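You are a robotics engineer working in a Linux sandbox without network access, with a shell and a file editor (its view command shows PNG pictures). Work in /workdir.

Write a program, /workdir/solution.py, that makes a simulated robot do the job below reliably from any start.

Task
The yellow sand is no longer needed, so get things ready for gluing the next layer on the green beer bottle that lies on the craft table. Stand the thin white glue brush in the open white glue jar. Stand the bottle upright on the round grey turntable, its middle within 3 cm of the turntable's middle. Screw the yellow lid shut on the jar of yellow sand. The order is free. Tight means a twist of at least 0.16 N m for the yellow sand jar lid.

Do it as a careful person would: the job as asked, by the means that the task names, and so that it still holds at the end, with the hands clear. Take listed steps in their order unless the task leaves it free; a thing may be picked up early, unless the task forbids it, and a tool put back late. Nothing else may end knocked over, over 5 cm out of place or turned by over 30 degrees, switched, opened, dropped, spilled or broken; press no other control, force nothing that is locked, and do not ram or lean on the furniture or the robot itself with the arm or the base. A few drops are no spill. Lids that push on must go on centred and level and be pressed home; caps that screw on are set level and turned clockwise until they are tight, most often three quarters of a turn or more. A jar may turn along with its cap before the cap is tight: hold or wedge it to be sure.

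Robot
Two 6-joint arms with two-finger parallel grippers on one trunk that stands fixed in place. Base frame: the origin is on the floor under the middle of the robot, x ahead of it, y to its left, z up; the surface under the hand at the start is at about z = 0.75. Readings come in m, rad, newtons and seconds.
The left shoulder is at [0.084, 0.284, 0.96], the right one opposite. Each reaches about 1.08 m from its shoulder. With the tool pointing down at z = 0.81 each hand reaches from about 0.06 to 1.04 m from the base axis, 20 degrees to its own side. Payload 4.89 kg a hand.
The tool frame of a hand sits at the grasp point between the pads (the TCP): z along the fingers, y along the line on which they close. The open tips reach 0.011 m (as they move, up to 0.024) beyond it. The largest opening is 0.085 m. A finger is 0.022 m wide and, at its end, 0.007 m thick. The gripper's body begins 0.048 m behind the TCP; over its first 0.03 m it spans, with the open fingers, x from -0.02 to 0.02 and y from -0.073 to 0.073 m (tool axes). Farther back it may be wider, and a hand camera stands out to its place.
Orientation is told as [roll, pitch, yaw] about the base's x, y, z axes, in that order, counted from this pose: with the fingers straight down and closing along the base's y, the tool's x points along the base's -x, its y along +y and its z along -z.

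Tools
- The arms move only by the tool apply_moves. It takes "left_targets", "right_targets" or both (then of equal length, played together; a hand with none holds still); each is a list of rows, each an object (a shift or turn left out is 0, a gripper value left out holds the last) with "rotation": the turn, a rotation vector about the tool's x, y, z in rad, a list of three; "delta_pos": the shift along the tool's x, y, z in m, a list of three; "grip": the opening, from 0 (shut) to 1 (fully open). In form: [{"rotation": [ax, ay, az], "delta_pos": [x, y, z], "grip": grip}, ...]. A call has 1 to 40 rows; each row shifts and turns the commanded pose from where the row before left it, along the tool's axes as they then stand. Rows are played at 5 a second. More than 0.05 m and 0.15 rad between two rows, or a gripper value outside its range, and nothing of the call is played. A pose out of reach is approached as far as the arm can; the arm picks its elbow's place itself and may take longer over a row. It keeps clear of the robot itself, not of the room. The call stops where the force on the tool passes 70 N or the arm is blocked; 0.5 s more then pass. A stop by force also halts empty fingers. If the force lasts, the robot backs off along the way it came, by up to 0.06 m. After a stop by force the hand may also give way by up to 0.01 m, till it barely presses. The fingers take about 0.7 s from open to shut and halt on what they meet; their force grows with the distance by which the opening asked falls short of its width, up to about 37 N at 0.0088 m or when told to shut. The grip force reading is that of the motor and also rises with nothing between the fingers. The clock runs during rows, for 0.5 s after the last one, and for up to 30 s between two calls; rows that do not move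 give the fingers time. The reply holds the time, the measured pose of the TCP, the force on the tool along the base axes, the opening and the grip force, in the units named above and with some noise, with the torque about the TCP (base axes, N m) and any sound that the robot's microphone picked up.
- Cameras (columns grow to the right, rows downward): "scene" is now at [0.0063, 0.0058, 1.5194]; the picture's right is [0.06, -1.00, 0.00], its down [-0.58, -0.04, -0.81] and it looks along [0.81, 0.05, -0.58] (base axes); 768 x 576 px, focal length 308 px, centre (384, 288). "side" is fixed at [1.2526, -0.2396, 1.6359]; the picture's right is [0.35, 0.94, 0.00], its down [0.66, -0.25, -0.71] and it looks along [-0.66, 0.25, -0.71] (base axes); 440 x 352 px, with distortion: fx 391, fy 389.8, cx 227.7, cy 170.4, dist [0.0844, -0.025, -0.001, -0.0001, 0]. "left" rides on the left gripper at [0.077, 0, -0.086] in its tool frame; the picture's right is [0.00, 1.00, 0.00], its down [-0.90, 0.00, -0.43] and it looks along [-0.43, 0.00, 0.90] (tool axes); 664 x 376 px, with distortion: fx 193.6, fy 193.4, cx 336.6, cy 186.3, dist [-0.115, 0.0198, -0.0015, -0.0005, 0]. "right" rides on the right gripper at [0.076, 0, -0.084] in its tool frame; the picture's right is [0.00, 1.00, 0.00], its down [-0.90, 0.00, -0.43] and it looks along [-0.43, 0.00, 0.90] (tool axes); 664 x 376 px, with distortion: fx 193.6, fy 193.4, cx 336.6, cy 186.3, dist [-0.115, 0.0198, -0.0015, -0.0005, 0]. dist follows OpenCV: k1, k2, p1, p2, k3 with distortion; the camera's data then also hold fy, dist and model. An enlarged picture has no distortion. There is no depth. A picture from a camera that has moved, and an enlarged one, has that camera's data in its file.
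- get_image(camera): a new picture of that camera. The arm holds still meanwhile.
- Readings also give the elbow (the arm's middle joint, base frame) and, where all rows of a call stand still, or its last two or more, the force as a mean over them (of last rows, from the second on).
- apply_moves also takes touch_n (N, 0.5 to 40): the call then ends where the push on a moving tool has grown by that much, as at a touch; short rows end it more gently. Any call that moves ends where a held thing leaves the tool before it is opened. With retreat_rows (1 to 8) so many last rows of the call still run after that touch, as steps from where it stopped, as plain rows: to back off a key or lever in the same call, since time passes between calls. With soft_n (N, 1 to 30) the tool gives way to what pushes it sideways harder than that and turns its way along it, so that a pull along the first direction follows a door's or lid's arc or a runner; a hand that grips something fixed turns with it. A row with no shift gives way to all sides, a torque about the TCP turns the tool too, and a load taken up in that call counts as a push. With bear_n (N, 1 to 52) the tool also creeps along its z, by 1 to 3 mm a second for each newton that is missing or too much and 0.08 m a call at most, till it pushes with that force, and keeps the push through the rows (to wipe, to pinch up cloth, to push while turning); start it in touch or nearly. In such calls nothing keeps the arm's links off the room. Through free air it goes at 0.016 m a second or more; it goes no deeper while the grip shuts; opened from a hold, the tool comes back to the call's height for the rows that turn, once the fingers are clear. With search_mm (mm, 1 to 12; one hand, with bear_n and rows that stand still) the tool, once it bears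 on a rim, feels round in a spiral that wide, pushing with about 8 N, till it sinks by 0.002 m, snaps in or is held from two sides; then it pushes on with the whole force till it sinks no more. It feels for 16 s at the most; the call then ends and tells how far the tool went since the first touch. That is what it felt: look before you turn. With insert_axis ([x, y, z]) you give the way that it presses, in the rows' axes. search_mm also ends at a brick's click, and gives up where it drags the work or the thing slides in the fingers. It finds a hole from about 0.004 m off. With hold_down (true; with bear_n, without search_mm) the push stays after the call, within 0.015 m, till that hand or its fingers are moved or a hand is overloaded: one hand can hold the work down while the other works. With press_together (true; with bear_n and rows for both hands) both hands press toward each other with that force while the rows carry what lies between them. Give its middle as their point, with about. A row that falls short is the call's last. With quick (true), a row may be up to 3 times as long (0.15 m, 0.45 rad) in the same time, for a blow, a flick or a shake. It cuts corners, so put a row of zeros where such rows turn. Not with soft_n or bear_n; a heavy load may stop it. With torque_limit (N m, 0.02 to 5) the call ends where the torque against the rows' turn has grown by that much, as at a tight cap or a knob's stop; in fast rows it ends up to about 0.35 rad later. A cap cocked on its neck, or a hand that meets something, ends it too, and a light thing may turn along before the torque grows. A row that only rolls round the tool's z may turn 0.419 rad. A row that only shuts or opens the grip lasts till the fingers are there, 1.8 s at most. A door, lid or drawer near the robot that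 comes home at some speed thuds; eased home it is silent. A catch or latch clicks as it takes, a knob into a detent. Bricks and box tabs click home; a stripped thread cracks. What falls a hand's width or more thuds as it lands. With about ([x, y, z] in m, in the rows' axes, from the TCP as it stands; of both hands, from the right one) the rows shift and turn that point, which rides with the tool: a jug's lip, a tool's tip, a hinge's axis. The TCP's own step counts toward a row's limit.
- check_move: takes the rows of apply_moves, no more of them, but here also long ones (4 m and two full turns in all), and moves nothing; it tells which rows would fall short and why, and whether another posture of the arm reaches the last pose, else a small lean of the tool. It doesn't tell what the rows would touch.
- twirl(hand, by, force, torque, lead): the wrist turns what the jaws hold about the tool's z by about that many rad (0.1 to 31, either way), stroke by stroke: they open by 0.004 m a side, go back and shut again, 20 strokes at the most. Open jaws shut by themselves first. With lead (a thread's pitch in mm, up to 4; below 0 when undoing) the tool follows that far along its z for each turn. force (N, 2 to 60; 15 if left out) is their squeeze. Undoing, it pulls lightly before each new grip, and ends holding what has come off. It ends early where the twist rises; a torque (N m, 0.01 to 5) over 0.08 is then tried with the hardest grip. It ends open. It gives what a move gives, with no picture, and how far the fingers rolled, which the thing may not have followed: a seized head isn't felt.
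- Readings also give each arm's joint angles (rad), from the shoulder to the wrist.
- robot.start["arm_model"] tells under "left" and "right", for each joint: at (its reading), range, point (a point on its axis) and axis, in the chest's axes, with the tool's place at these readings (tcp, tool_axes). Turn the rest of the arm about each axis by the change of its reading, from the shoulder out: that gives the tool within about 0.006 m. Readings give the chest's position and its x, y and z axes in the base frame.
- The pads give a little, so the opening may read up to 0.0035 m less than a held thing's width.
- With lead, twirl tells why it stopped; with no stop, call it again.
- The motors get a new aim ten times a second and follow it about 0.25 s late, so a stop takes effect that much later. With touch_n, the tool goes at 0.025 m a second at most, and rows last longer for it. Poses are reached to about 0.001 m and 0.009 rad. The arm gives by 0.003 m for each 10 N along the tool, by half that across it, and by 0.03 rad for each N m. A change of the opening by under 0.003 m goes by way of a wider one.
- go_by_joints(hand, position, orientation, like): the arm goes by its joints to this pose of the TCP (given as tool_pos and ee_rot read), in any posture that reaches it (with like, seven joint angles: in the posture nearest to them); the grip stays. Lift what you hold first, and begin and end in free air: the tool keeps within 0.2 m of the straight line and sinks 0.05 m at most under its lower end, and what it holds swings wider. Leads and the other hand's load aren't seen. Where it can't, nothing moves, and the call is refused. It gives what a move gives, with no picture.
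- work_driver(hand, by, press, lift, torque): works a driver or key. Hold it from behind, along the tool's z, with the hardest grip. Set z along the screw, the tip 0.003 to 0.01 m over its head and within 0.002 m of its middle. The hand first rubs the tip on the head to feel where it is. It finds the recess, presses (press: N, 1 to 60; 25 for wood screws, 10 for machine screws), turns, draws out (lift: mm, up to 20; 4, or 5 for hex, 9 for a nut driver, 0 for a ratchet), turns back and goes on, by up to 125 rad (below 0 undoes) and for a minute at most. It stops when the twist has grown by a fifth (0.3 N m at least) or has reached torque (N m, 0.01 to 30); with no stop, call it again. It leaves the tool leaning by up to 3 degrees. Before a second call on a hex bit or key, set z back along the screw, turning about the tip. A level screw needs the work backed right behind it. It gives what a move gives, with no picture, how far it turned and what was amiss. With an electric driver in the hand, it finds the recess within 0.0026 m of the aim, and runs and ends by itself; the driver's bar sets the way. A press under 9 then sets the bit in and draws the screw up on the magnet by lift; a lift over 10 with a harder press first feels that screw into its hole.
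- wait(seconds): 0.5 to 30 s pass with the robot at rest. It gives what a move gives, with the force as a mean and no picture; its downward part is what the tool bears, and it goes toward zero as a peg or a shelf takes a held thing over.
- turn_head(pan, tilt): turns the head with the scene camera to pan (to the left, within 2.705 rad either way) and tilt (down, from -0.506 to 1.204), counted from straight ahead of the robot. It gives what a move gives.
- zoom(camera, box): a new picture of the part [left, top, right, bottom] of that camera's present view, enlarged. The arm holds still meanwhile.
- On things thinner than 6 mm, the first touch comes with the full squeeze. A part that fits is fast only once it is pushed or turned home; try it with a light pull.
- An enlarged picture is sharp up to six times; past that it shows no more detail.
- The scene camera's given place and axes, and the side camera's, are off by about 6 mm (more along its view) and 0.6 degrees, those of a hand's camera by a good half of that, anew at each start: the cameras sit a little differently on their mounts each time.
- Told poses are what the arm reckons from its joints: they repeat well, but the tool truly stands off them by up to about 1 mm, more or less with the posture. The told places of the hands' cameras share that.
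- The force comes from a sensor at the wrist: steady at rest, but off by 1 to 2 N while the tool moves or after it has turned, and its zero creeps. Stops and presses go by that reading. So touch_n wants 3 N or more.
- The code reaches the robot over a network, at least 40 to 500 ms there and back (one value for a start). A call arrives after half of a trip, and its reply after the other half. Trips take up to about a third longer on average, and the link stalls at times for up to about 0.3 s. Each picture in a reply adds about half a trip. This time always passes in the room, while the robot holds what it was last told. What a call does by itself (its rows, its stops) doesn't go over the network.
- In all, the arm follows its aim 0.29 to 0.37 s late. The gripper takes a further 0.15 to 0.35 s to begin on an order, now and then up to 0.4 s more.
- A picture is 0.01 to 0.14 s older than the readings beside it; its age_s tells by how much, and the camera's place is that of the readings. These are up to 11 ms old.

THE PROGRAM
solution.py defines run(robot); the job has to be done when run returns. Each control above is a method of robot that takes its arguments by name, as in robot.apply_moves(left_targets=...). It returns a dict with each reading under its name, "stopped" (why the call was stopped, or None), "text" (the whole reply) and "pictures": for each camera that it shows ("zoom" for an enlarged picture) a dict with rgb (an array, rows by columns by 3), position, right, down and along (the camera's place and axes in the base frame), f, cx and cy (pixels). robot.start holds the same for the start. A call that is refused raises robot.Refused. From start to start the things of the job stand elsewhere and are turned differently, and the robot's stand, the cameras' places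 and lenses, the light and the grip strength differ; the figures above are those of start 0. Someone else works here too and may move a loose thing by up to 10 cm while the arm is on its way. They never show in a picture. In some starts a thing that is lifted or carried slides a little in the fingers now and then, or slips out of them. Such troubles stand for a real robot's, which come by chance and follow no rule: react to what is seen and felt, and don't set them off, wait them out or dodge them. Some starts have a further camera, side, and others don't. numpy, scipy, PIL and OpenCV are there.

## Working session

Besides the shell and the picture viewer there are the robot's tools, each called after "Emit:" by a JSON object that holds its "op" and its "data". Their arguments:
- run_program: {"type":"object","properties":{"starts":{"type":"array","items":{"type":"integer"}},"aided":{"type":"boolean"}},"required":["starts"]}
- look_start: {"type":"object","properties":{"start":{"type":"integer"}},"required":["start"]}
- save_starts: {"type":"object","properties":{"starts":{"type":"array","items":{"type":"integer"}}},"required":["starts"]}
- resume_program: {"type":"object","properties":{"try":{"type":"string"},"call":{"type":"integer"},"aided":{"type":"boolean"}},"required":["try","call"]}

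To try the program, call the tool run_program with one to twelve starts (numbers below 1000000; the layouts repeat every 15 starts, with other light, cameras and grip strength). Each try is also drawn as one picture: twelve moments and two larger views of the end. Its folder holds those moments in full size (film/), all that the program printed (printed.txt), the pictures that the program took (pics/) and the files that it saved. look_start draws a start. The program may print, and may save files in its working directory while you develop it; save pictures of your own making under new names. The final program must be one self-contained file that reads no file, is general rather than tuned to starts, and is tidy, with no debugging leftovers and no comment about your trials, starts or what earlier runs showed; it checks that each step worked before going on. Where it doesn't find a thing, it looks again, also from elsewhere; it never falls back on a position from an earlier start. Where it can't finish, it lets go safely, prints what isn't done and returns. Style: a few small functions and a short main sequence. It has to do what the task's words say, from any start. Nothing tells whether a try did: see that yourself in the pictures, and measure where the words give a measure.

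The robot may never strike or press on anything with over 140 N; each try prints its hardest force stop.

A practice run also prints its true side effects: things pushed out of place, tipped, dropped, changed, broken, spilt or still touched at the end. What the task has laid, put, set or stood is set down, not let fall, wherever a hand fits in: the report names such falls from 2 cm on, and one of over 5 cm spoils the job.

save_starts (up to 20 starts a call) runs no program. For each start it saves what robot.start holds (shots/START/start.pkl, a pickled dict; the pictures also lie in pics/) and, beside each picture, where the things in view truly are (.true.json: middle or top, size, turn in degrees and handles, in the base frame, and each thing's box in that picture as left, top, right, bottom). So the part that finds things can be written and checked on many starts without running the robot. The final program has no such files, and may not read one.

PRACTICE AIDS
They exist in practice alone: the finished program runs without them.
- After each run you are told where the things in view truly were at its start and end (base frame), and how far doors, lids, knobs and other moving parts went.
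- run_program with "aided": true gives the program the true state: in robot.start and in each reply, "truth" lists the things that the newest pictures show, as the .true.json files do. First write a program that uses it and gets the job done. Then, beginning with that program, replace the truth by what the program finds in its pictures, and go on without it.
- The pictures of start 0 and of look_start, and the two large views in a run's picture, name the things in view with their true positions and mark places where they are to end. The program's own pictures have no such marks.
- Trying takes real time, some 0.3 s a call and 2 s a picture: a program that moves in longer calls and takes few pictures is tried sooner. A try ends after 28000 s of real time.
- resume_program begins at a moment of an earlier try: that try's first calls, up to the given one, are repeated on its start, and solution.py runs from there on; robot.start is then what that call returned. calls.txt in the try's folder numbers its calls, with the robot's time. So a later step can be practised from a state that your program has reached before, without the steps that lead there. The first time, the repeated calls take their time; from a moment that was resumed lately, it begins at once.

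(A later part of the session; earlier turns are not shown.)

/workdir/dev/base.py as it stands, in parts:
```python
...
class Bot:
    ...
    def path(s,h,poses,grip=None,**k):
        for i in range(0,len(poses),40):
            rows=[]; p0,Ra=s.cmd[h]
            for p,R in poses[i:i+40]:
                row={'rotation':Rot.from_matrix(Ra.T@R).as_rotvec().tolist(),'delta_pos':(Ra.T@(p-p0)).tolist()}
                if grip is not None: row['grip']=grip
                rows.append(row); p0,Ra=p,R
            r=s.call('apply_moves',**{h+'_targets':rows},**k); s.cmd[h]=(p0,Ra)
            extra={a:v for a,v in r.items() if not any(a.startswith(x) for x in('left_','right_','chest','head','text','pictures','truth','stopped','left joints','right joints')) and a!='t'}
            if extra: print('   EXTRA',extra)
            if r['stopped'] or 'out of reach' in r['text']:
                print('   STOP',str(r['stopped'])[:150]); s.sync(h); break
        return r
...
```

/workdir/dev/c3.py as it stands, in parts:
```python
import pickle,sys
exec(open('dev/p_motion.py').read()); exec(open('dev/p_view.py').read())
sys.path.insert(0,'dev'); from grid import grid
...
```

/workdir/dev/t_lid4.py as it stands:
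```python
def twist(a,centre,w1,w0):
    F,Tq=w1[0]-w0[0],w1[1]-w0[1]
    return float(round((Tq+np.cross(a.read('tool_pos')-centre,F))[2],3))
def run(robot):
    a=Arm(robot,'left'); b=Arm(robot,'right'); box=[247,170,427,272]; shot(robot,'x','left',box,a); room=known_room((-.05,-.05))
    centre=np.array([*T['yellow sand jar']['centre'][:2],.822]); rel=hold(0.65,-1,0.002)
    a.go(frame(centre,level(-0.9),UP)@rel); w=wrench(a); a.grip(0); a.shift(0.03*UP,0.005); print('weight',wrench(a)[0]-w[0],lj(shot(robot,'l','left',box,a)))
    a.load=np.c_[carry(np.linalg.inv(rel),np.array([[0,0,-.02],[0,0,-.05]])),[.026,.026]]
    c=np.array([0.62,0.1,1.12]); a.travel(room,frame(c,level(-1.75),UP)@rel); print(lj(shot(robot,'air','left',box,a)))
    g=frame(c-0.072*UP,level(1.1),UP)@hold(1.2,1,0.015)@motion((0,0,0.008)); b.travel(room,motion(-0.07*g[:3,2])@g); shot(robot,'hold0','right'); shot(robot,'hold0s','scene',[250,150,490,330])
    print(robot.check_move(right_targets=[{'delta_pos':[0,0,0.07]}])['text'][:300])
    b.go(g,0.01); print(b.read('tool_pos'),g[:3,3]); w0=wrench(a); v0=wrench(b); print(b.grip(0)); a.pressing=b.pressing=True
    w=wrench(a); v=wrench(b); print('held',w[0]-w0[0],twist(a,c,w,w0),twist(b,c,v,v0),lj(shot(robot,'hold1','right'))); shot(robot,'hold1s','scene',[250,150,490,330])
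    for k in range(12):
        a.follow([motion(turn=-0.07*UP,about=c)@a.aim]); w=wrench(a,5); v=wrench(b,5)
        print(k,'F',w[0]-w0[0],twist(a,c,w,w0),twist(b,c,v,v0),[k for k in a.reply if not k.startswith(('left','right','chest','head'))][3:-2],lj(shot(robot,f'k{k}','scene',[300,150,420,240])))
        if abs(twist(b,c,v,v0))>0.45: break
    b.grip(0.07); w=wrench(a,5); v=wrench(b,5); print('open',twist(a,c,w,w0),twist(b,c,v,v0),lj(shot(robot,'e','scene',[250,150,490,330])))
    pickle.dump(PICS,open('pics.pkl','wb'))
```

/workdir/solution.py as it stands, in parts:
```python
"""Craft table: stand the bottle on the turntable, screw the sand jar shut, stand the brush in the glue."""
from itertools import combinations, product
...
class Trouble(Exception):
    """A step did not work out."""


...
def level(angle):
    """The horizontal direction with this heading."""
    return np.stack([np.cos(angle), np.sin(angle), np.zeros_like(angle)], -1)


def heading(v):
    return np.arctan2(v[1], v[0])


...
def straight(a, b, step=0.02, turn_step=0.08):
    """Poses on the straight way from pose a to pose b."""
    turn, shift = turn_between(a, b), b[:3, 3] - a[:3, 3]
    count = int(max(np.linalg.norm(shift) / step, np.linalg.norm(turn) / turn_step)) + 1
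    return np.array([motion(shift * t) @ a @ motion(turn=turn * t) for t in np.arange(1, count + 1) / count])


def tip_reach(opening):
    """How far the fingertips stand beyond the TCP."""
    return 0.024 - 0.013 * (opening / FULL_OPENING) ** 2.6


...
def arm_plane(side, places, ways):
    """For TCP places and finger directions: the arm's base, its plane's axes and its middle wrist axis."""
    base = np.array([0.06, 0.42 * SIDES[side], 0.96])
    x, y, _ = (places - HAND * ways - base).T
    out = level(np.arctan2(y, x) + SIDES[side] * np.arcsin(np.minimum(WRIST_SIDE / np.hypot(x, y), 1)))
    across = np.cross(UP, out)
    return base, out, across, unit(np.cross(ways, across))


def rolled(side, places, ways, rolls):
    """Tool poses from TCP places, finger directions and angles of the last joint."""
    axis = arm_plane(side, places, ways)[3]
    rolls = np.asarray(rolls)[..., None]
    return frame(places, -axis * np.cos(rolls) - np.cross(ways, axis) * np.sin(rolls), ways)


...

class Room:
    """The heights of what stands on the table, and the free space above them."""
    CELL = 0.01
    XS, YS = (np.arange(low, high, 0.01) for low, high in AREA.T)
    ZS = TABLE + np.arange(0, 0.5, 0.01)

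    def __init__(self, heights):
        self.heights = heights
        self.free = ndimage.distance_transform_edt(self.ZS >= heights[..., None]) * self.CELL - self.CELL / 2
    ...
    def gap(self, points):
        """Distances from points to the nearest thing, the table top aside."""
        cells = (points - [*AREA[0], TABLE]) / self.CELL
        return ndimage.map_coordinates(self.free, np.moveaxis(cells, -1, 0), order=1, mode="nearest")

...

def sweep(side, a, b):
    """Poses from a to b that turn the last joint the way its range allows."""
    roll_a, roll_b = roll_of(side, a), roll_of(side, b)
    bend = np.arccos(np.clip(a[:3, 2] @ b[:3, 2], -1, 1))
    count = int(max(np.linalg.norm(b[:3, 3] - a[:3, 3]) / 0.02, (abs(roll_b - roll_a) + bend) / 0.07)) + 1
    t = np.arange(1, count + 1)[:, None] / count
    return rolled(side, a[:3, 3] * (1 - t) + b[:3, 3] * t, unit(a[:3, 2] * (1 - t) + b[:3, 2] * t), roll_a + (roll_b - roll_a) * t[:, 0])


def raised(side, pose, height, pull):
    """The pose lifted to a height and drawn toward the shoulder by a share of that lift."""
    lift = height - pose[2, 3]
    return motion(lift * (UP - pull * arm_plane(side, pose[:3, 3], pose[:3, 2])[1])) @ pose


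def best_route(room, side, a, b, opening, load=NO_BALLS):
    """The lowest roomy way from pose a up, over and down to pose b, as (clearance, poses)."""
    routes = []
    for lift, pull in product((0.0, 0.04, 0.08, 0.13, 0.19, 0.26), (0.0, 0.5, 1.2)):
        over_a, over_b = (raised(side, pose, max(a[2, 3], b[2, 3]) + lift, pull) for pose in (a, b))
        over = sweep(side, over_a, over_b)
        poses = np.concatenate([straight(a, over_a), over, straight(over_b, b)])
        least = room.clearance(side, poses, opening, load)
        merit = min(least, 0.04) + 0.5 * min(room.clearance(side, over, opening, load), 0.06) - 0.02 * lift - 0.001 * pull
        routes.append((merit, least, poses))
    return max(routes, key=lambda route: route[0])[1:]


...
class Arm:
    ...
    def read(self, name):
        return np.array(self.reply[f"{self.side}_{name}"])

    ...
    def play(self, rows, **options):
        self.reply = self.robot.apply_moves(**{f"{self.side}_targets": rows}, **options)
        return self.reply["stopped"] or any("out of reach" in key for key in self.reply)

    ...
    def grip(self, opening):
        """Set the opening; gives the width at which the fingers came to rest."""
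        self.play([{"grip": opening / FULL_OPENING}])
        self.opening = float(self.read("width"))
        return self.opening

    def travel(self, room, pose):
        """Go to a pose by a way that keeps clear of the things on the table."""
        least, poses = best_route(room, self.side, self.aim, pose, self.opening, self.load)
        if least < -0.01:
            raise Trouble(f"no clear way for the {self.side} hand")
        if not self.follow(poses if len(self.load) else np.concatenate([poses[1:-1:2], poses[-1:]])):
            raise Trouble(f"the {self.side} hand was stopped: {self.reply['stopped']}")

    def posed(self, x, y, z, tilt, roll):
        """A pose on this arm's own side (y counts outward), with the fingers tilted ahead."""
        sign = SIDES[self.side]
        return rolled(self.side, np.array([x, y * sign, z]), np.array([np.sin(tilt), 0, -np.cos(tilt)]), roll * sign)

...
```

```bash
cd /workdir; cp dev/p_motion.py dev/old_p_motion.py; python - <<'E'
s=open('dev/p_motion.py').read()
a=s.index('class Room:'); b=s.index('def sweep(')
s=s[:a]+'''def balls_of(side, poses, opening, load=NO_BALLS):
    """Centres and radii of the balls that cover arm, hand, fingers and load along a path; None if out of reach."""
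    links = arm_balls(side, poses)
    if links is None:
        return None
    balls = np.vstack([hand_balls(opening), load])
    centres = np.einsum("nij,kj->nki", poses[:, :3, :3], balls[:, :3]) + poses[:, None, :3, 3]
    return np.concatenate([links[0], centres], 1), np.concatenate([links[1], balls[:, 3]])


class Room:
    """The free space over the table: a grid of distances from the clutter, and cylinders (foot, axis, length, radius)."""

    def __init__(self, free, cylinders=()):
        self.free, self.cylinders = free, list(cylinders)

    def gap(self, points):
        """Distances from points to the nearest thing, the table top aside."""
        cells = (points - [*AREA[0], TABLE]) / CELL
        gap = ndimage.map_coordinates(self.free, np.moveaxis(cells, -1, 0), order=1, mode="nearest")
        for foot, axis, length, radius in self.cylinders:
            along = (points - foot) @ axis
            aside = np.sqrt(abs(((points - foot) ** 2).sum(-1) - along**2))
            gap = np.minimum(gap, np.hypot(np.maximum(aside - radius, 0), along - along.clip(0, length)))
        return gap

    def clearances(self, side, poses, opening, load=NO_BALLS):
        """For each pose, the least distance of arm, hand and load from things; -1 where it is out of reach."""
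        centres, radii = arm_balls(side, poses)
        balls = np.vstack([hand_balls(opening), load])
        held = np.einsum("...ij,kj->...ki", poses[..., :3, :3], balls[:, :3]) + poses[..., None, :3, 3]
        centres, radii = np.concatenate([centres, held], -2), np.concatenate([radii, balls[:, 3]])
        over_table = (centres[..., 2] - radii - TABLE)[..., :len(radii) - FINGER_BALLS - len(load)]
        least = np.minimum((self.gap(np.nan_to_num(centres)) - radii).min(-1), 2 * over_table.min(-1))
        return np.nan_to_num(least, nan=-1)


'''+s[b:]
open('dev/p_motion.py','w').write(s)
E
cat > dev/p_motion.py <<'E'
"""Craft table: screw the sand jar shut, stand the bottle on the turntable, stand the brush in the glue jar."""
from functools import cached_property
from itertools import product

import cv2
import numpy as np
from scipy import ndimage, optimize
from scipy.spatial.transform import Rotation

UP = np.array([0.0, 0.0, 1.0])
TABLE = 0.75
AREA = np.array([[0.3, -0.9], [1.3, 0.9]])
CELL = 0.01
SIDES = {"left": 1, "right": -1}
UPPER_ARM, FOREARM, WRIST_SIDE, WRIST_OUT, HAND = 0.425, 0.392, 0.134, 0.1, 0.242
FULL_OPENING = 0.085
NO_BALLS = np.zeros((0, 4))
ALL_ROUND = np.radians(np.arange(0, 360, 6))

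# Each thing is round about its own z axis: cylinders (from, to, radius), counted from its foot.
SHAPES = {
    "bottle": [(0, 0.175, 0.038), (0.175, 0.21, 0.028), (0.21, 0.278, 0.019)],
    "turntable": [(0, 0.062, 0.09)],
    "sand jar": [(0, 0.078, 0.0235)],
    "lid": [(0, 0.011, 0.024)],
    "glue jar": [(0, 0.093, 0.034)],
    "brush": [(0, 0.183, 0.004)],
}


class Trouble(Exception):
    """A step did not work out."""


# ---------------------------------------------------------------- geometry

def unit(v):
    return v / np.linalg.norm(v, axis=-1, keepdims=True)


def dot(a, b):
    return (a * b).sum(-1)


def level(angle):
    """The horizontal direction with this heading."""
    return np.stack([np.cos(angle), np.sin(angle), np.zeros_like(angle)], -1)


def frame(origin, x, z):
    """Poses from their origins and their x and z axes."""
    origin, x, z = np.broadcast_arrays(origin, x, z)
    poses = np.zeros(origin.shape[:-1] + (4, 4))
    poses[..., :3, :] = np.stack([x, np.cross(z, x), z, origin], -1)
    poses[..., 3, 3] = 1
    return poses


def motion(shift=(0, 0, 0), turn=(0, 0, 0)):
    """Poses from shifts and rotation vectors."""
    axes = Rotation.from_rotvec(turn).as_matrix()
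    return frame(shift, axes[..., 0], axes[..., 2])


def spun(pose, angles):
    """A pose turned about its own z axis."""
    return pose @ frame(0, level(angles), UP)


def carry(poses, points):
    """Points given in the frames of poses, in the outer frame."""
    return points @ np.swapaxes(poses[..., :3, :3], -1, -2) + poses[..., None, :3, 3]


def turn_between(a, b):
    return Rotation.from_matrix(a[:3, :3].T @ b[:3, :3]).as_rotvec()


def straight(a, b, step=0.02, turn_step=0.08):
    """Poses on the straight way from pose a to pose b."""
    turn, shift = turn_between(a, b), b[:3, 3] - a[:3, 3]
    count = int(max(np.linalg.norm(shift) / step, np.linalg.norm(turn) / turn_step)) + 1
    share = np.arange(1, count + 1)[:, None] / count
    return motion(shift * share) @ a @ motion(turn=turn * share)


def tip_reach(opening):
    """How far the fingertips stand beyond the TCP."""
    return 0.024 - 0.013 * (opening / FULL_OPENING) ** 2.6


# ---------------------------------------------------------------- the arm's shape and reach

def arm_plane(side, places, ways):
    """For TCP places and finger directions: the arm's base, its plane's axes and its middle wrist axis."""
    base = np.array([0.06, 0.42 * SIDES[side], 0.96])
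    x, y, _ = np.moveaxis(places - HAND * ways - base, -1, 0)
    out = level(np.arctan2(y, x) + SIDES[side] * np.arcsin(np.minimum(WRIST_SIDE / np.hypot(x, y), 1)))
    across = np.cross(UP, out)
    return base, out, across, unit(np.cross(ways, across))


def rolled(side, places, ways, rolls):
    """Tool poses from TCP places, finger directions and angles of the last joint."""
    return spun(frame(places, -arm_plane(side, places, ways)[3], ways), rolls)


def roll_of(side, poses):
    axis = arm_plane(side, poses[..., :3, 3], poses[..., :3, 2])[3]
    return np.arctan2(dot(axis, poses[..., :3, 1]), -dot(axis, poses[..., :3, 0]))


def arm_balls(side, poses):
    """Centres and radii of balls that cover the arm's links, and whether it reaches the poses."""
    places, ways = poses[..., :3, 3], poses[..., :3, 2]
    base, out, across, axis = arm_plane(side, places, ways)
    inward = -SIDES[side] * across
    wrist = places - HAND * ways - WRIST_OUT * axis
    end = wrist - WRIST_SIDE * inward
    span = np.linalg.norm(end - base, axis=-1)
    reached = ((span < UPPER_ARM + FOREARM - 0.006) & (dot(end - base, out) > 0.12) & (abs(dot(ways, across)) < 0.87)
               & (dot(ways, out) > -0.6) & (abs(roll_of(side, poses)) < 2.97))
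    bend = np.arccos(np.clip((span**2 + UPPER_ARM**2 - FOREARM**2) / (2 * span * UPPER_ARM), -1, 1))
    rise = (np.arcsin((end[..., 2] - base[2]) / span) + bend)[..., None]
    elbow = base + UPPER_ARM * (np.cos(rise) * out + np.sin(rise) * UP)
    links = [(elbow + 0.15 * inward, elbow - 0.02 * inward, 0.065, 4), (elbow, end, 0.045, 9),
             (end - 0.03 * inward, wrist, 0.045, 5), (wrist - 0.03 * axis, wrist + WRIST_OUT * axis, 0.045, 4)]
    centres = np.concatenate([np.linspace(a, b, count, axis=-2) for a, b, _, count in links], -2)
    return centres, np.concatenate([[radius] * count for _, _, radius, count in links]), reached


def hand_balls(opening):
    """Balls (x, y, z, radius in the tool frame) that cover the hand's body, and balls that cover its fingers."""
    half, tip = opening / 2, tip_reach(opening)
    body = [(0, 0, -0.075, 0.027), (0.083, 0, -0.098, 0.024), (-0.043, 0, -0.11, 0.024)]
    body += [(0, 0, -z, 0.043) for z in np.arange(0.115, 0.28, 0.04)]
    knuckles = (half + 0.012, tip - 0.05), (0.035 + half / 2, -0.06), (0.05, -0.085)
    body += [(0, sign * y, z, 0.017) for sign in (-1, 1) for y, z in knuckles]
    fingers = [(x, sign * (half + 0.004), tip - z, 0.006) for x, sign, z in product((-0.006, 0.006), (-1, 1), (0.005, 0.02, 0.035))]
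    return np.array(body), np.array(fingers)


class Room:
    """The free space over the table: a grid of distances from the clutter, and cylinders (foot, axis, length, radius)."""

    def __init__(self, free, cylinders=()):
        self.free, self.cylinders = free, list(cylinders)

    def gap(self, points):
        """Distances from points to the nearest thing, the table top aside."""
        cells = (points - [*AREA[0], TABLE]) / CELL
        gap = ndimage.map_coordinates(self.free, np.moveaxis(cells, -1, 0), order=1, mode="nearest")
        for foot, axis, length, radius in self.cylinders:
            along = (points - foot) @ axis
            aside = np.sqrt(abs(dot(points - foot, points - foot) - along**2))
            gap = np.minimum(gap, np.hypot(np.maximum(aside - radius, 0), along - along.clip(0, length)))
        return gap

    def clearance(self, side, paths, opening, load=NO_BALLS):
        """The least distance of arm, hand and load from things along each path; -1 where the arm can't follow it."""
        centres, radii, reached = arm_balls(side, paths)
        least = (self.gap(centres) - radii).min(-1)
        body, fingers = hand_balls(opening)
        for balls, keep_off_table in ((body, True), (np.vstack([fingers, load]), False)):
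            centres = carry(paths, balls[:, :3])
            gaps = self.gap(centres) - balls[:, 3]
            if keep_off_table:
                gaps = np.minimum(gaps, 2 * (centres[..., 2] - balls[:, 3] - TABLE))
            least = np.minimum(least, gaps.min(-1))
        return np.where(reached, least, -1).min(-1)


def sweep(side, a, b):
    """Poses from a to b that turn the last joint the way its range allows."""
    roll_a, roll_b = roll_of(side, a), roll_of(side, b)
    bend = np.arccos(np.clip(a[:3, 2] @ b[:3, 2], -1, 1))
    count = int(max(np.linalg.norm(b[:3, 3] - a[:3, 3]) / 0.02, (abs(roll_b - roll_a) + bend) / 0.07)) + 1
    share = np.arange(1, count + 1) / count
    between = a + (b - a) * share[:, None, None]
    return rolled(side, between[:, :3, 3], unit(between[:, :3, 2]), roll_a + (roll_b - roll_a) * share)


def raised(side, pose, height, pull):
    """The pose lifted to a height and drawn toward the shoulder by a share of that lift."""
    lift = height - pose[2, 3]
    return motion(lift * (UP - pull * arm_plane(side, pose[:3, 3], pose[:3, 2])[1])) @ pose


def best_route(room, side, a, b, opening, load=NO_BALLS):
    """The lowest roomy way from pose a up, over and down to pose b, as (clearance, poses)."""
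    routes = []
    for lift, pull in product((0.0, 0.04, 0.08, 0.13, 0.19, 0.26), (0.0, 0.5, 1.2)):
        over_a, over_b = (raised(side, pose, max(a[2, 3], b[2, 3]) + lift, pull) for pose in (a, b))
        legs = straight(a, over_a), sweep(side, over_a, over_b), straight(over_b, b)
        gaps = [room.clearance(side, leg, opening, load) for leg in legs]
        merit = min(*gaps, 0.04) + 0.5 * min(gaps[1], 0.06) - 0.02 * lift - 0.001 * pull
        routes.append((merit, min(gaps), np.concatenate(legs)))
    return max(routes, key=lambda route: route[0])[1:]


# ---------------------------------------------------------------- moving a hand

class Arm:
    """One arm: its commanded pose, its readings and the mount error of its camera."""

    def __init__(self, robot, side):
        self.robot, self.side = robot, side
        self.reply = robot.start
        self.aim = self.measured()
        self.mount = np.eye(4)

    def read(self, name):
        return np.array(self.reply[f"{self.side}_{name}"])

    @property
    def opening(self):
        return float(self.read("width"))

    def measured(self):
        turn = Rotation.from_euler("xyz", self.read("ee_rot")).as_matrix()
        return frame(self.read("tool_pos"), -turn[:, 0], -turn[:, 2])

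    def play(self, rows, **options):
        """Play rows; tells why they were cut short, or None."""
        self.reply = self.robot.apply_moves(**{f"{self.side}_targets": rows}, **options)
        return self.reply["stopped"] or next((key for key in self.reply if "out of reach" in key), None)

    def follow(self, poses, pressing=False, **options):
        """Go through poses; tells why the hand stopped on the way, or None."""
        poses = np.concatenate([straight(a, b, 0.048, 0.145) for a, b in zip([self.aim, *poses], poses)])
        for first in range(0, len(poses), 40):
            rows = []
            for pose in poses[first:first + 40]:
                shift = self.aim[:3, :3].T @ (pose[:3, 3] - self.aim[:3, 3])
                rows.append({"rotation": turn_between(self.aim, pose).tolist(), "delta_pos": shift.tolist()})
                self.aim = pose
            stop = self.play(rows, **options)
            if stop:
                self.aim = self.measured()
                return stop
            if not pressing:
                self.aim = frame(self.read("tool_pos"), self.aim[:3, 0], self.aim[:3, 2])
        return None

    def run(self, poses, **options):
        stop = self.follow(poses, **options)
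        if stop:
            raise Trouble(f"the {self.side} hand was stopped ({stop})")

    def go(self, pose, step=0.015, **options):
        self.run(straight(self.aim, pose, step), **options)

    def feel(self, pose, force=4.0, step=0.002):
        """Go slowly toward a pose; True if something was touched on the way."""
        return bool(self.follow(straight(self.aim, pose, step), touch_n=force))

    def grip(self, opening):
        """Set the opening; gives the width at which the fingers came to rest."""
        self.play([{"grip": opening / FULL_OPENING}])
        return self.opening

    def wrench(self, rows=5):
        """Force and torque, as means over a short rest."""
        self.play([{}] * rows)
        return np.array([self.read("force"), self.read("torque")])

    def travel(self, room, pose, load=NO_BALLS):
        """Go to a pose by a way that keeps clear of the things on the table."""
        least, poses = best_route(room, self.side, self.aim, pose, self.opening, load)
        if least < min(0, room.clearance(self.side, self.aim[None], self.opening, load) - 0.002):
            raise Trouble(f"no clear way for the {self.side} hand")
        self.run(poses if len(load) else np.concatenate([poses[1:-1:2], poses[-1:]]))

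    def posed(self, x, y, z, tilt, roll):
        """A pose on this arm's own side (y counts outward), with the fingers tilted ahead."""
        sign = SIDES[self.side]
        return rolled(self.side, np.array([x, y * sign, z]), np.array([np.sin(tilt), 0, -np.cos(tilt)]), roll * sign)

    def park(self, room):
        rest = self.posed(0.42, 0.66, 1.2, 0, 0)
        if abs(rest - self.aim).max() > 0.02:
            self.travel(room, rest)
E
cat > dev/p_plan.py <<'E'


# ---------------------------------------------------------------- planning a grasp

def hold(slope, flip, point, edge, width):
    """A tool pose in a thing's frame. The fingers slope toward its foot, flip 1 puts the camera on the foot's side,
    and one end (edge 1 or -1) or the middle (0) of the fingertips' end edge lies at a point (x, z) of the thing."""
    way, upward = np.array([-np.cos(slope), 0, -np.sin(slope)]), np.array([-np.sin(slope), 0, np.cos(slope)])
    return frame([point[0], 0, point[1]] - 0.011 * edge * upward - tip_reach(width) * way, -flip * upward, way)


HOLDS = {
    "bottle": [hold(slope, flip, (-0.013, 0.13 + 0.02 * slope), 0, 0.076) for flip in (1, -1) for slope in (0.3, 0.15, 0.45)],
    "lid": [hold(slope, -1, (0.003, 0.0015), -1, 0.047) for slope in (1.37, 1.22, 1.07, 0.92, 0.77)],
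    "sand jar": [hold(slope, flip, (0.003, 0.052), -1, 0.047) for flip in (1, -1) for slope in (1.37, 1.22, 1.07, 0.92, 0.77)],
    "brush": [hold(slope, 1, (-0.003, 0.13), 1, 0.007) for slope in (0.7, 0.5, 0.3)],
}
OPENINGS = {"bottle": FULL_OPENING, "lid": 0.062, "sand jar": 0.065, "brush": 0.03}


def way_out(poses, distance=0.08):
    """The paths on which open fingers leave a thing: upward, or backward where they lie flat."""
    ways = np.where(poses[..., 2:3, 2] < -0.66, UP, -poses[..., :3, 2])
    return motion(ways[..., None, :] * np.linspace(0, distance, 5)[:, None]) @ poses[..., None, :, :]


def way_up(poses, distance):
    return motion(UP * np.linspace(0, distance, 5)[:, None]) @ poses[..., None, :, :]


def load_of(name, grasp):
    """Balls in the tool frame that cover a thing which is held in this way."""
    balls = np.array([(0, 0, z, radius) for low, high, radius in SHAPES[name]
                      for z in np.arange(low + min(radius, (high - low) / 2), high, 0.02)])
    return np.c_[carry(np.linalg.inv(grasp), balls[:, :3]), balls[:, 3]]


def roomiest(gaps, poses):
    """The pose that, like its neighbours, has the most room, as (clearance, pose)."""
    best = np.argmax(np.minimum(gaps, 0.04) + 0.2 * ndimage.uniform_filter1d(gaps.clip(-0.05, 0.08), 3, mode="nearest"))
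    return gaps[best], poses[best]


def best_grasp(room, side, name, pose, grasp):
    """The roomiest tool pose that takes a thing with this hold, as (clearance, pose)."""
    upright = abs(pose[2, 2]) > 0.7
    spins = ALL_ROUND if upright else np.linspace(-0.4, 0.4, 9) if name == "bottle" else np.zeros(1)
    poses = spun(pose, spins) @ grasp
    return roomiest(room.clearance(side, way_out(poses), OPENINGS[name]) - 0.01 * abs(spins) * (not upright), poses)


def best_release(room, side, name, goal, grasp, drop):
    """The roomiest tool pose that lowers a held thing by a drop onto its goal, as (clearance, pose)."""
    poses = spun(goal, ALL_ROUND) @ grasp
    paths = np.concatenate([way_up(poses, drop), way_out(poses)], 1)
    return roomiest(room.clearance(side, paths, OPENINGS[name]), poses)


def plan_transfer(room, name, pose, goal, drop):
    """The arm, hold and tool pose with which a thing is best taken for its goal."""
    plans = []
    for side, (rank, grasp) in product(SIDES, enumerate(HOLDS[name])):
        (gap_a, start), (gap_b, end) = best_grasp(room, side, name, pose, grasp), best_release(room, side, name, goal, grasp, drop)
        merit = min(gap_a, gap_b, 0.03) + 0.1 * (min(gap_a, 0.05) + min(gap_b, 0.05)) - 0.001 * rank
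        plans.append((merit, min(gap_a, gap_b), side, grasp, start, end))
    for _, gap, side, grasp, start, end in sorted(plans, key=lambda plan: -plan[0]):
        lifted, over = way_up(start, 0.04)[-1], way_up(end, drop)[-1]
        if gap > 0 and best_route(room, side, lifted, over, OPENINGS[name], load_of(name, grasp))[0] > 0:
            return side, grasp, start
    raise Trouble(f"no arm can take the {name} to its place")
E
cat > dev/world.py <<'E'
import pickle,sys,json,glob,time
for f in ('p_motion','p_plan'): exec(open(f'/workdir/dev/{f}.py').read())
exec(open('/workdir/dev/t_known.py').read())
def truth(s):
    T={}
    for f in glob.glob(f'/workdir/shots/{s}/**/*.true.json',recursive=True):
        j=json.load(open(f))
        for t in (j if isinstance(j,list) else j.get('things',j.get('truth',[]))): T.setdefault(t['name'],t)
    return T
def layout(s):
    T=truth(s); d=np.array(T['banding wheel']['top'][:2])-[.635,-.305]
    T.setdefault('yellow sand jar lid',{'centre':[*(d+[.955,.075]),.7555],'yaw':90,'tilt':0})
    return d,{n:true_pose(n,T[t]) for n,t in NAMES.items()}
def room_of(free,things,*skip):
    return Room(free,[(P[:3,3]+lo*P[:3,2],P[:3,2],hi-lo,r) for n,P in things.items() if n not in skip for lo,hi,r in SHAPES[n]])
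E
cat > dev/t_known.py <<'E'

import pickle, time
np.set_printoptions(precision=3,suppress=True,linewidth=200)
NAMES={'bottle':'beer bottle','turntable':'banding wheel','sand jar':'yellow sand jar','lid':'yellow sand jar lid','glue jar':'glue jar','brush':'glue brush'}
def known_heights(d):
    X,Y=np.meshgrid(np.arange(*AREA[:,0],CELL)-d[0],np.arange(*AREA[:,1],CELL)-d[1],indexing='ij'); H=np.zeros_like(X)
    for x,y,top,r in [(.846,.343,.772,.117),(.9,-.29,.807,.082),(.945,-.125,.782,.05),(.77,-.435,.80,.031),(.545,.495,.875,.048),(.8,-.005,.85,.036),(.815,-.095,.81,.03),(.55,.005,.831,.025),(.558,-.09,.831,.025),(.677,-.076,.79,.042),(.677,-.076,.832,.012),(.545,-.435,.85,.015),(.54,-.188,.975,.02),(.56,-.185,.975,.02),(.59,-.18,.975,.02),(.56,-.185,.88,.03)]:
        m=np.hypot(X-x,Y-y)<r+.003; H[m]=np.maximum(H[m],top)
    H[(abs(X-.585)<.075)&(abs(Y+.58)<.11)]=.925
    return H
def free_of(H): return ndimage.distance_transform_edt(TABLE+np.arange(0,.5,CELL)>=H[...,None])*CELL-CELL/2
def true_pose(n,t):
    L=SHAPES[n][-1][1]
    if n=='turntable': return motion(np.array(t['top'])-L*UP)
    c=np.array(t['centre']); yaw=np.radians(t['yaw'])
    if n=='bottle' and t['tilt']>45: ax=level(yaw-np.pi/2); return frame(c-L/2*ax,UP,ax)
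    if n=='brush' and t['tilt']<45: ax=-level(yaw); return frame(c-L/2*ax,UP,ax)
    return motion(c-L/2*UP)
E
cat > dev/l4.py <<'E'
exec(open('/workdir/dev/world.py').read())
def desc(room,name,pose,goal,drop):
    t=time.time()
    try: side,g,st=plan_transfer(room,name,pose,goal,drop)
    except Trouble: return f'{name}: NONE'
    k=[i for i,h in enumerate(HOLDS[name]) if h is g][0]; b,e=best_release(room,side,name,goal,g,drop)
    return f'{name}: {side[0]}{k} {best_grasp(room,side,name,pose,g)[0]*1000:.0f}/{b*1000:.0f} az{np.degrees(np.arctan2(e[1,2],e[0,2])):.0f} {time.time()-t:.1f}s'
for s in range(15):
    d,th=layout(s); free=free_of(known_heights(d))
    print(s,d,desc(room_of(free,th,'bottle'),'bottle',th['bottle'],motion(.062*UP)@th['turntable'],0.05),'|',desc(room_of(free,th,'lid'),'lid',th['lid'],motion(.073*UP)@th['sand jar'],0.04),'|',desc(room_of(free,th,'brush','bottle'),'brush',th['brush'],motion(.004*UP)@th['glue jar'],0.12))
E
python dev/l4.py
```

```text
0 [0. 0.] bottle: r0 63/48 az24 0.7s | lid: l1 16/7 az-90 0.8s | brush: l0 40/26 az42 0.4s
1 [-0.05 -0.05] bottle: r0 63/35 az12 0.7s | lid: l2 61/7 az-6 1.0s | brush: l0 40/26 az36 0.4s
2 [ 0.   -0.05] bottle: r0 63/42 az18 0.7s | lid: l1 44/7 az-90 0.8s | brush: l0 40/26 az36 0.4s
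3 [0. 0.] bottle: r0 63/48 az24 0.7s | lid: l1 73/7 az-90 0.8s | brush: l0 40/26 az42 0.4s
4 [-0.05 -0.05] bottle: r0 63/35 az12 0.6s | lid: l0 70/7 az-90 0.8s | brush: l0 40/26 az36 0.4s
5 [0. 0.] bottle: r0 63/48 az24 0.7s | lid: l1 66/7 az-90 0.8s | brush: l0 40/26 az36 0.5s
6 [ 0.   -0.05] bottle: r0 63/42 az18 0.7s | lid: l1 65/7 az-90 0.8s | brush: l0 40/26 az36 0.4s
7 [-0.05 -0.05] bottle: r0 63/35 az12 0.7s | lid: l2 62/7 az-42 0.6s | brush: l0 40/26 az36 0.3s
8 [ 0.   -0.05] bottle: r0 63/42 az18 0.6s | lid: l2 51/7 az-42 0.7s | brush: l0 40/26 az36 0.4s
9 [ 0.  -0.1] bottle: r0 63/35 az12 0.6s | lid: l2 72/7 az-90 0.8s | brush: l1 24/23 az30 0.4s
10 [-0.05 -0.05] bottle: r0 63/35 az12 0.6s | lid: l0 46/7 az-90 0.8s | brush: l0 40/26 az36 0.3s
11 [ 0.05 -0.05] bottle: r0 63/48 az24 0.5s | lid: l3 28/7 az-96 0.8s | brush: l0 40/26 az36 0.3s
12 [-0.05 -0.1 ] bottle: r0 63/35 az12 0.6s | lid: l0 71/7 az90 0.6s | brush: l2 15/20 az24 0.4s
13 [ 0.   -0.05] bottle: r0 63/42 az18 0.6s | lid: l1 21/7 az-90 0.8s | brush: l0 40/26 az36 0.4s
14 [0. 0.] bottle: r0 63/48 az24 0.7s | lid: l1 18/7 az-90 0.8s | brush: l0 40/26 az36 0.4s
```

```bash
cd /workdir; cat > dev/p_plan.py <<'E'


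# ---------------------------------------------------------------- planning a grasp

def hold(slope, flip, point, edge, width):
    """A tool pose in a thing's frame. The fingers slope toward its foot, flip 1 puts the camera on the foot's side,
    and one end (edge 1 or -1) or the middle (0) of the fingertips' end edge lies at a point (x, z) of the thing."""
    way, upward = np.array([-np.cos(slope), 0, -np.sin(slope)]), np.array([-np.sin(slope), 0, np.cos(slope)])
    return frame([point[0], 0, point[1]] - 0.011 * edge * upward - tip_reach(width) * way, -flip * upward, way)


STEEP = (1.37, 1.22, 1.07, 0.92, 0.77)
HOLDS = {
    "bottle": [hold(slope, flip, (-0.013, 0.13 + 0.02 * slope), 0, 0.076) for flip in (1, -1) for slope in (0.3, 0.15, 0.45)],
    "lid": [hold(slope, -1, (0.003, 0.0015), -1, 0.047) for slope in STEEP],
    "sand jar": [hold(slope, -1, (0.003, 0.054), -1, 0.047) for slope in STEEP],
    "brush": [hold(slope, 1, (-0.003, 0.13), 1, 0.007) for slope in (0.7, 0.5, 0.3)],
}
STEADYING = hold(0.12, 1, (-0.012, 0.028), 0, 0.047)
SCREWING = hold(np.pi / 2, 1, (0, 0.0745), 0, 0.047)
OPENINGS = {"bottle": FULL_OPENING, "lid": 0.062, "sand jar": 0.065, "brush": 0.03}
DROPS = {"bottle": 0.05, "lid": 0.03, "sand jar": 0.04, "brush": 0.12}


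def way_out(poses, distance=0.08):
    """The paths on which open fingers leave a thing: upward, or backward where they lie flat."""
    ways = np.where(poses[..., 2:3, 2] < -0.66, UP, -poses[..., :3, 2])
    return motion(ways[..., None, :] * np.linspace(0, distance, 5)[:, None]) @ poses[..., None, :, :]


def load_of(name, grasp):
    """Balls in the tool frame that cover a thing which is held in this way."""
    balls = np.array([(0, 0, z, radius) for low, high, radius in SHAPES[name]
                      for z in np.arange(low + min(radius, (high - low) / 2), high, 0.02)])
    return np.c_[carry(np.linalg.inv(grasp), balls[:, :3]), balls[:, 3]]


def roomiest(gaps, poses):
    """The pose that, like its neighbours, has the most room, as (clearance, pose)."""
    best = np.argmax(np.minimum(gaps, 0.04) + 0.2 * ndimage.uniform_filter1d(gaps.clip(-0.05, 0.08), 3, mode="nearest"))
    return gaps[best], poses[best]


def best_grasp(room, side, name, pose, grasp):
    """The roomiest tool pose that takes a thing with this hold, as (clearance, pose)."""
    upright = abs(pose[2, 2]) > 0.7
    spins = ALL_ROUND if upright else np.linspace(-0.4, 0.4, 9) if name == "bottle" else np.zeros(1)
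    poses = spun(pose, spins) @ grasp
    return roomiest(room.clearance(side, way_out(poses), OPENINGS[name]) - 0.01 * abs(spins) * (not upright), poses)


def best_release(room, side, name, goal, grasp):
    """The roomiest tool pose that lowers a held thing onto its goal, as (clearance, pose)."""
    poses = spun(goal, ALL_ROUND) @ grasp
    down = motion(UP * np.linspace(0, DROPS[name], 5)[:, None]) @ poses[:, None]
    return roomiest(room.clearance(side, np.concatenate([down, way_out(poses)], 1), OPENINGS[name]), poses)


def plan_transfer(room, goal_room, name, pose, goal):
    """The arm, hold and tool pose with which a thing is best taken for its goal."""
    plans = []
    for side, (rank, grasp) in product(SIDES, enumerate(HOLDS[name])):
        gap_a, start = best_grasp(room, side, name, pose, grasp)
        gap_b, end = best_release(goal_room, side, name, goal, grasp)
        merit = min(gap_a, gap_b, 0.03) + 0.1 * (min(gap_a, 0.05) + min(gap_b, 0.05)) - 0.001 * rank
        plans.append((merit, min(gap_a, gap_b), side, grasp, start, end))
    for _, gap, side, grasp, start, end in sorted(plans, key=lambda plan: -plan[0]):
        lifted, over = motion(0.04 * UP) @ start, motion(DROPS[name] * UP) @ end
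        if gap > 0 and best_route(goal_room, side, lifted, over, OPENINGS[name], load_of(name, grasp))[0] > 0:
            return side, grasp, start
    raise Trouble(f"no arm can take the {name} to its place")


def arm_cylinders(side, poses, opening):
    """Cylinders that cover an arm's wrist and hand at some poses."""
    centres, radii, _ = arm_balls(side, poses)
    hand = np.vstack(hand_balls(opening))
    centres = np.concatenate([centres[:, -12:], carry(poses, hand[:, :3])], 1).reshape(-1, 3)
    radii = np.tile(np.concatenate([radii[-12:], hand[:, 3]]), len(poses))
    return [(centre - 0.7 * radius * UP, UP, 1.4 * radius, radius) for centre, radius in zip(centres, radii)]
E
cat > dev/l5.py <<'E'
exec(open('/workdir/dev/world.py').read())
d,th=layout(7); free=free_of(known_heights(d)); room=room_of(free,th)
for side,other in (('left','right'),('right','left')):
  for place in ([0.62,0.1,1.06],[0.68,0.1,1.06],[0.68,0.0,1.06],[0.62,0.0,1.14],[0.62,0.1,1.0]):
    P=motion(np.array(place)*[1,SIDES[side],1]); V=spun(P,ALL_ROUND[::5])@SCREWING
    r=Room(free,room.cylinders+arm_cylinders(side,V,0.062)); G=spun(P,ALL_ROUND)@STEADYING
    c=r.clearance(other,way_out(G),0.07); g=roomiest(c,G); az=np.degrees(np.arctan2(G[:,1,2],G[:,0,2]))
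    r2=Room(free,room.cylinders+arm_cylinders(other,way_out(g[1])[::2],0.07))
    out=[]
    for h in HOLDS['sand jar']:
        c2,e=best_release(r2,side,'sand jar',P,h); out.append((round(c2*1000),round(np.degrees(np.arctan2(e[1,2],e[0,2])))))
    print(side,place,round(g[0],3),az[c>0].round(),np.round(r2.clearance(side,V[:,None],0.062)*1000),out)
E
python dev/l5.py
```

```text
left [0.62, 0.1, 1.06] 0.031 [-6. -0.  6. 12. 18. 24. 30. 36. 42. 48. 54. 60.] [35. 32. 28. 26. 28. 32. 35. 32. 28. 26. 28. 32.] [(17, 0), (18, 180), (18, -66), (18, -108), (18, -102)]
left [0.68, 0.1, 1.06] 0.031 [-6. -0.  6. 12. 18. 24. 30. 36. 42. 48. 54.] [35. 32. 28. 26. 28. 32. 35. 32. 28. 26. 28. 32.] [(17, 0), (18, 66), (18, -66), (18, -108), (18, -102)]
left [0.68, 0.0, 1.06] 0.03 [-12.  -6.  -0.   6.  12.  18.  24.  30.  36.] [   34.    32.    27.    26.    30.    32.    34.    32.    27.    26.    30. -1000.] [(17, -6), (18, -72), (18, -72), (18, -114), (18, -108)]
left [0.62, 0.0, 1.14] 0.031 [-6. -0.  6. 12. 18. 24. 30. 36. 42. 48. 54. 60.] [   35.    32.    28.    26.    28.    32.    35.    32.    28.    26.    28. -1000.] [(17, 0), (18, -66), (18, -66), (18, -108), (18, -102)]
left [0.62, 0.1, 1.0] 0.031 [-6. -0.  6. 12. 18. 24.] [35. 32. 28. 26. 28. 32. 35. 32. 28. 26. 28. 32.] [(17, 0), (18, 180), (19, 180), (18, -108), (18, -102)]
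right [0.62, 0.1, 1.06] 0.031 [-66. -60. -54. -48. -42. -36. -30. -24. -18. -12.  -6.  -0.   6.] [32. 28. 26. 28. 32. 35. 32. 28. 26. 28. 32. 35.] [(17, -30), (18, 150), (19, 150), (18, 144), (18, 72)]
right [0.68, 0.1, 1.06] 0.031 [-66. -60. -54. -48. -42. -36. -30. -24. -18. -12.  -6.  -0.   6.] [32. 28. 26. 28. 32. 35. 32. 28. 26. 28. 32. 35.] [(17, -30), (18, 36), (18, 36), (18, 78), (18, 72)]
right [0.68, 0.0, 1.06] 0.031 [-60. -54. -48. -42. -36. -30. -24. -18. -12.  -6.  -0.   6.  12.] [   32. -1000.    26.    28.    32.    35.    32.    28.    26.    28.    32.    35.] [(17, -30), (17, -30), (17, -30), (18, 78), (18, 72)]
right [0.62, 0.0, 1.14] 0.031 [-60. -54. -48. -42. -36. -30. -24. -18. -12.  -6.  -0.   6.] [   32. -1000.    26.    28.    32.    35.    32.    28.    26.    28.    32.    35.] [(17, -30), (17, -30), (17, -30), (18, 78), (18, 72)]
right [0.62, 0.1, 1.0] 0.031 [-66. -60. -54. -48. -42. -36. -30. -24. -18. -12.  -6.  -0.   6.] [32. 28. 26. 28. 32. 35. 32. 28. 26. 28. 32. 35.] [(17, -30), (18, 150), (19, 150), (19, 150), (18, 72)]
```

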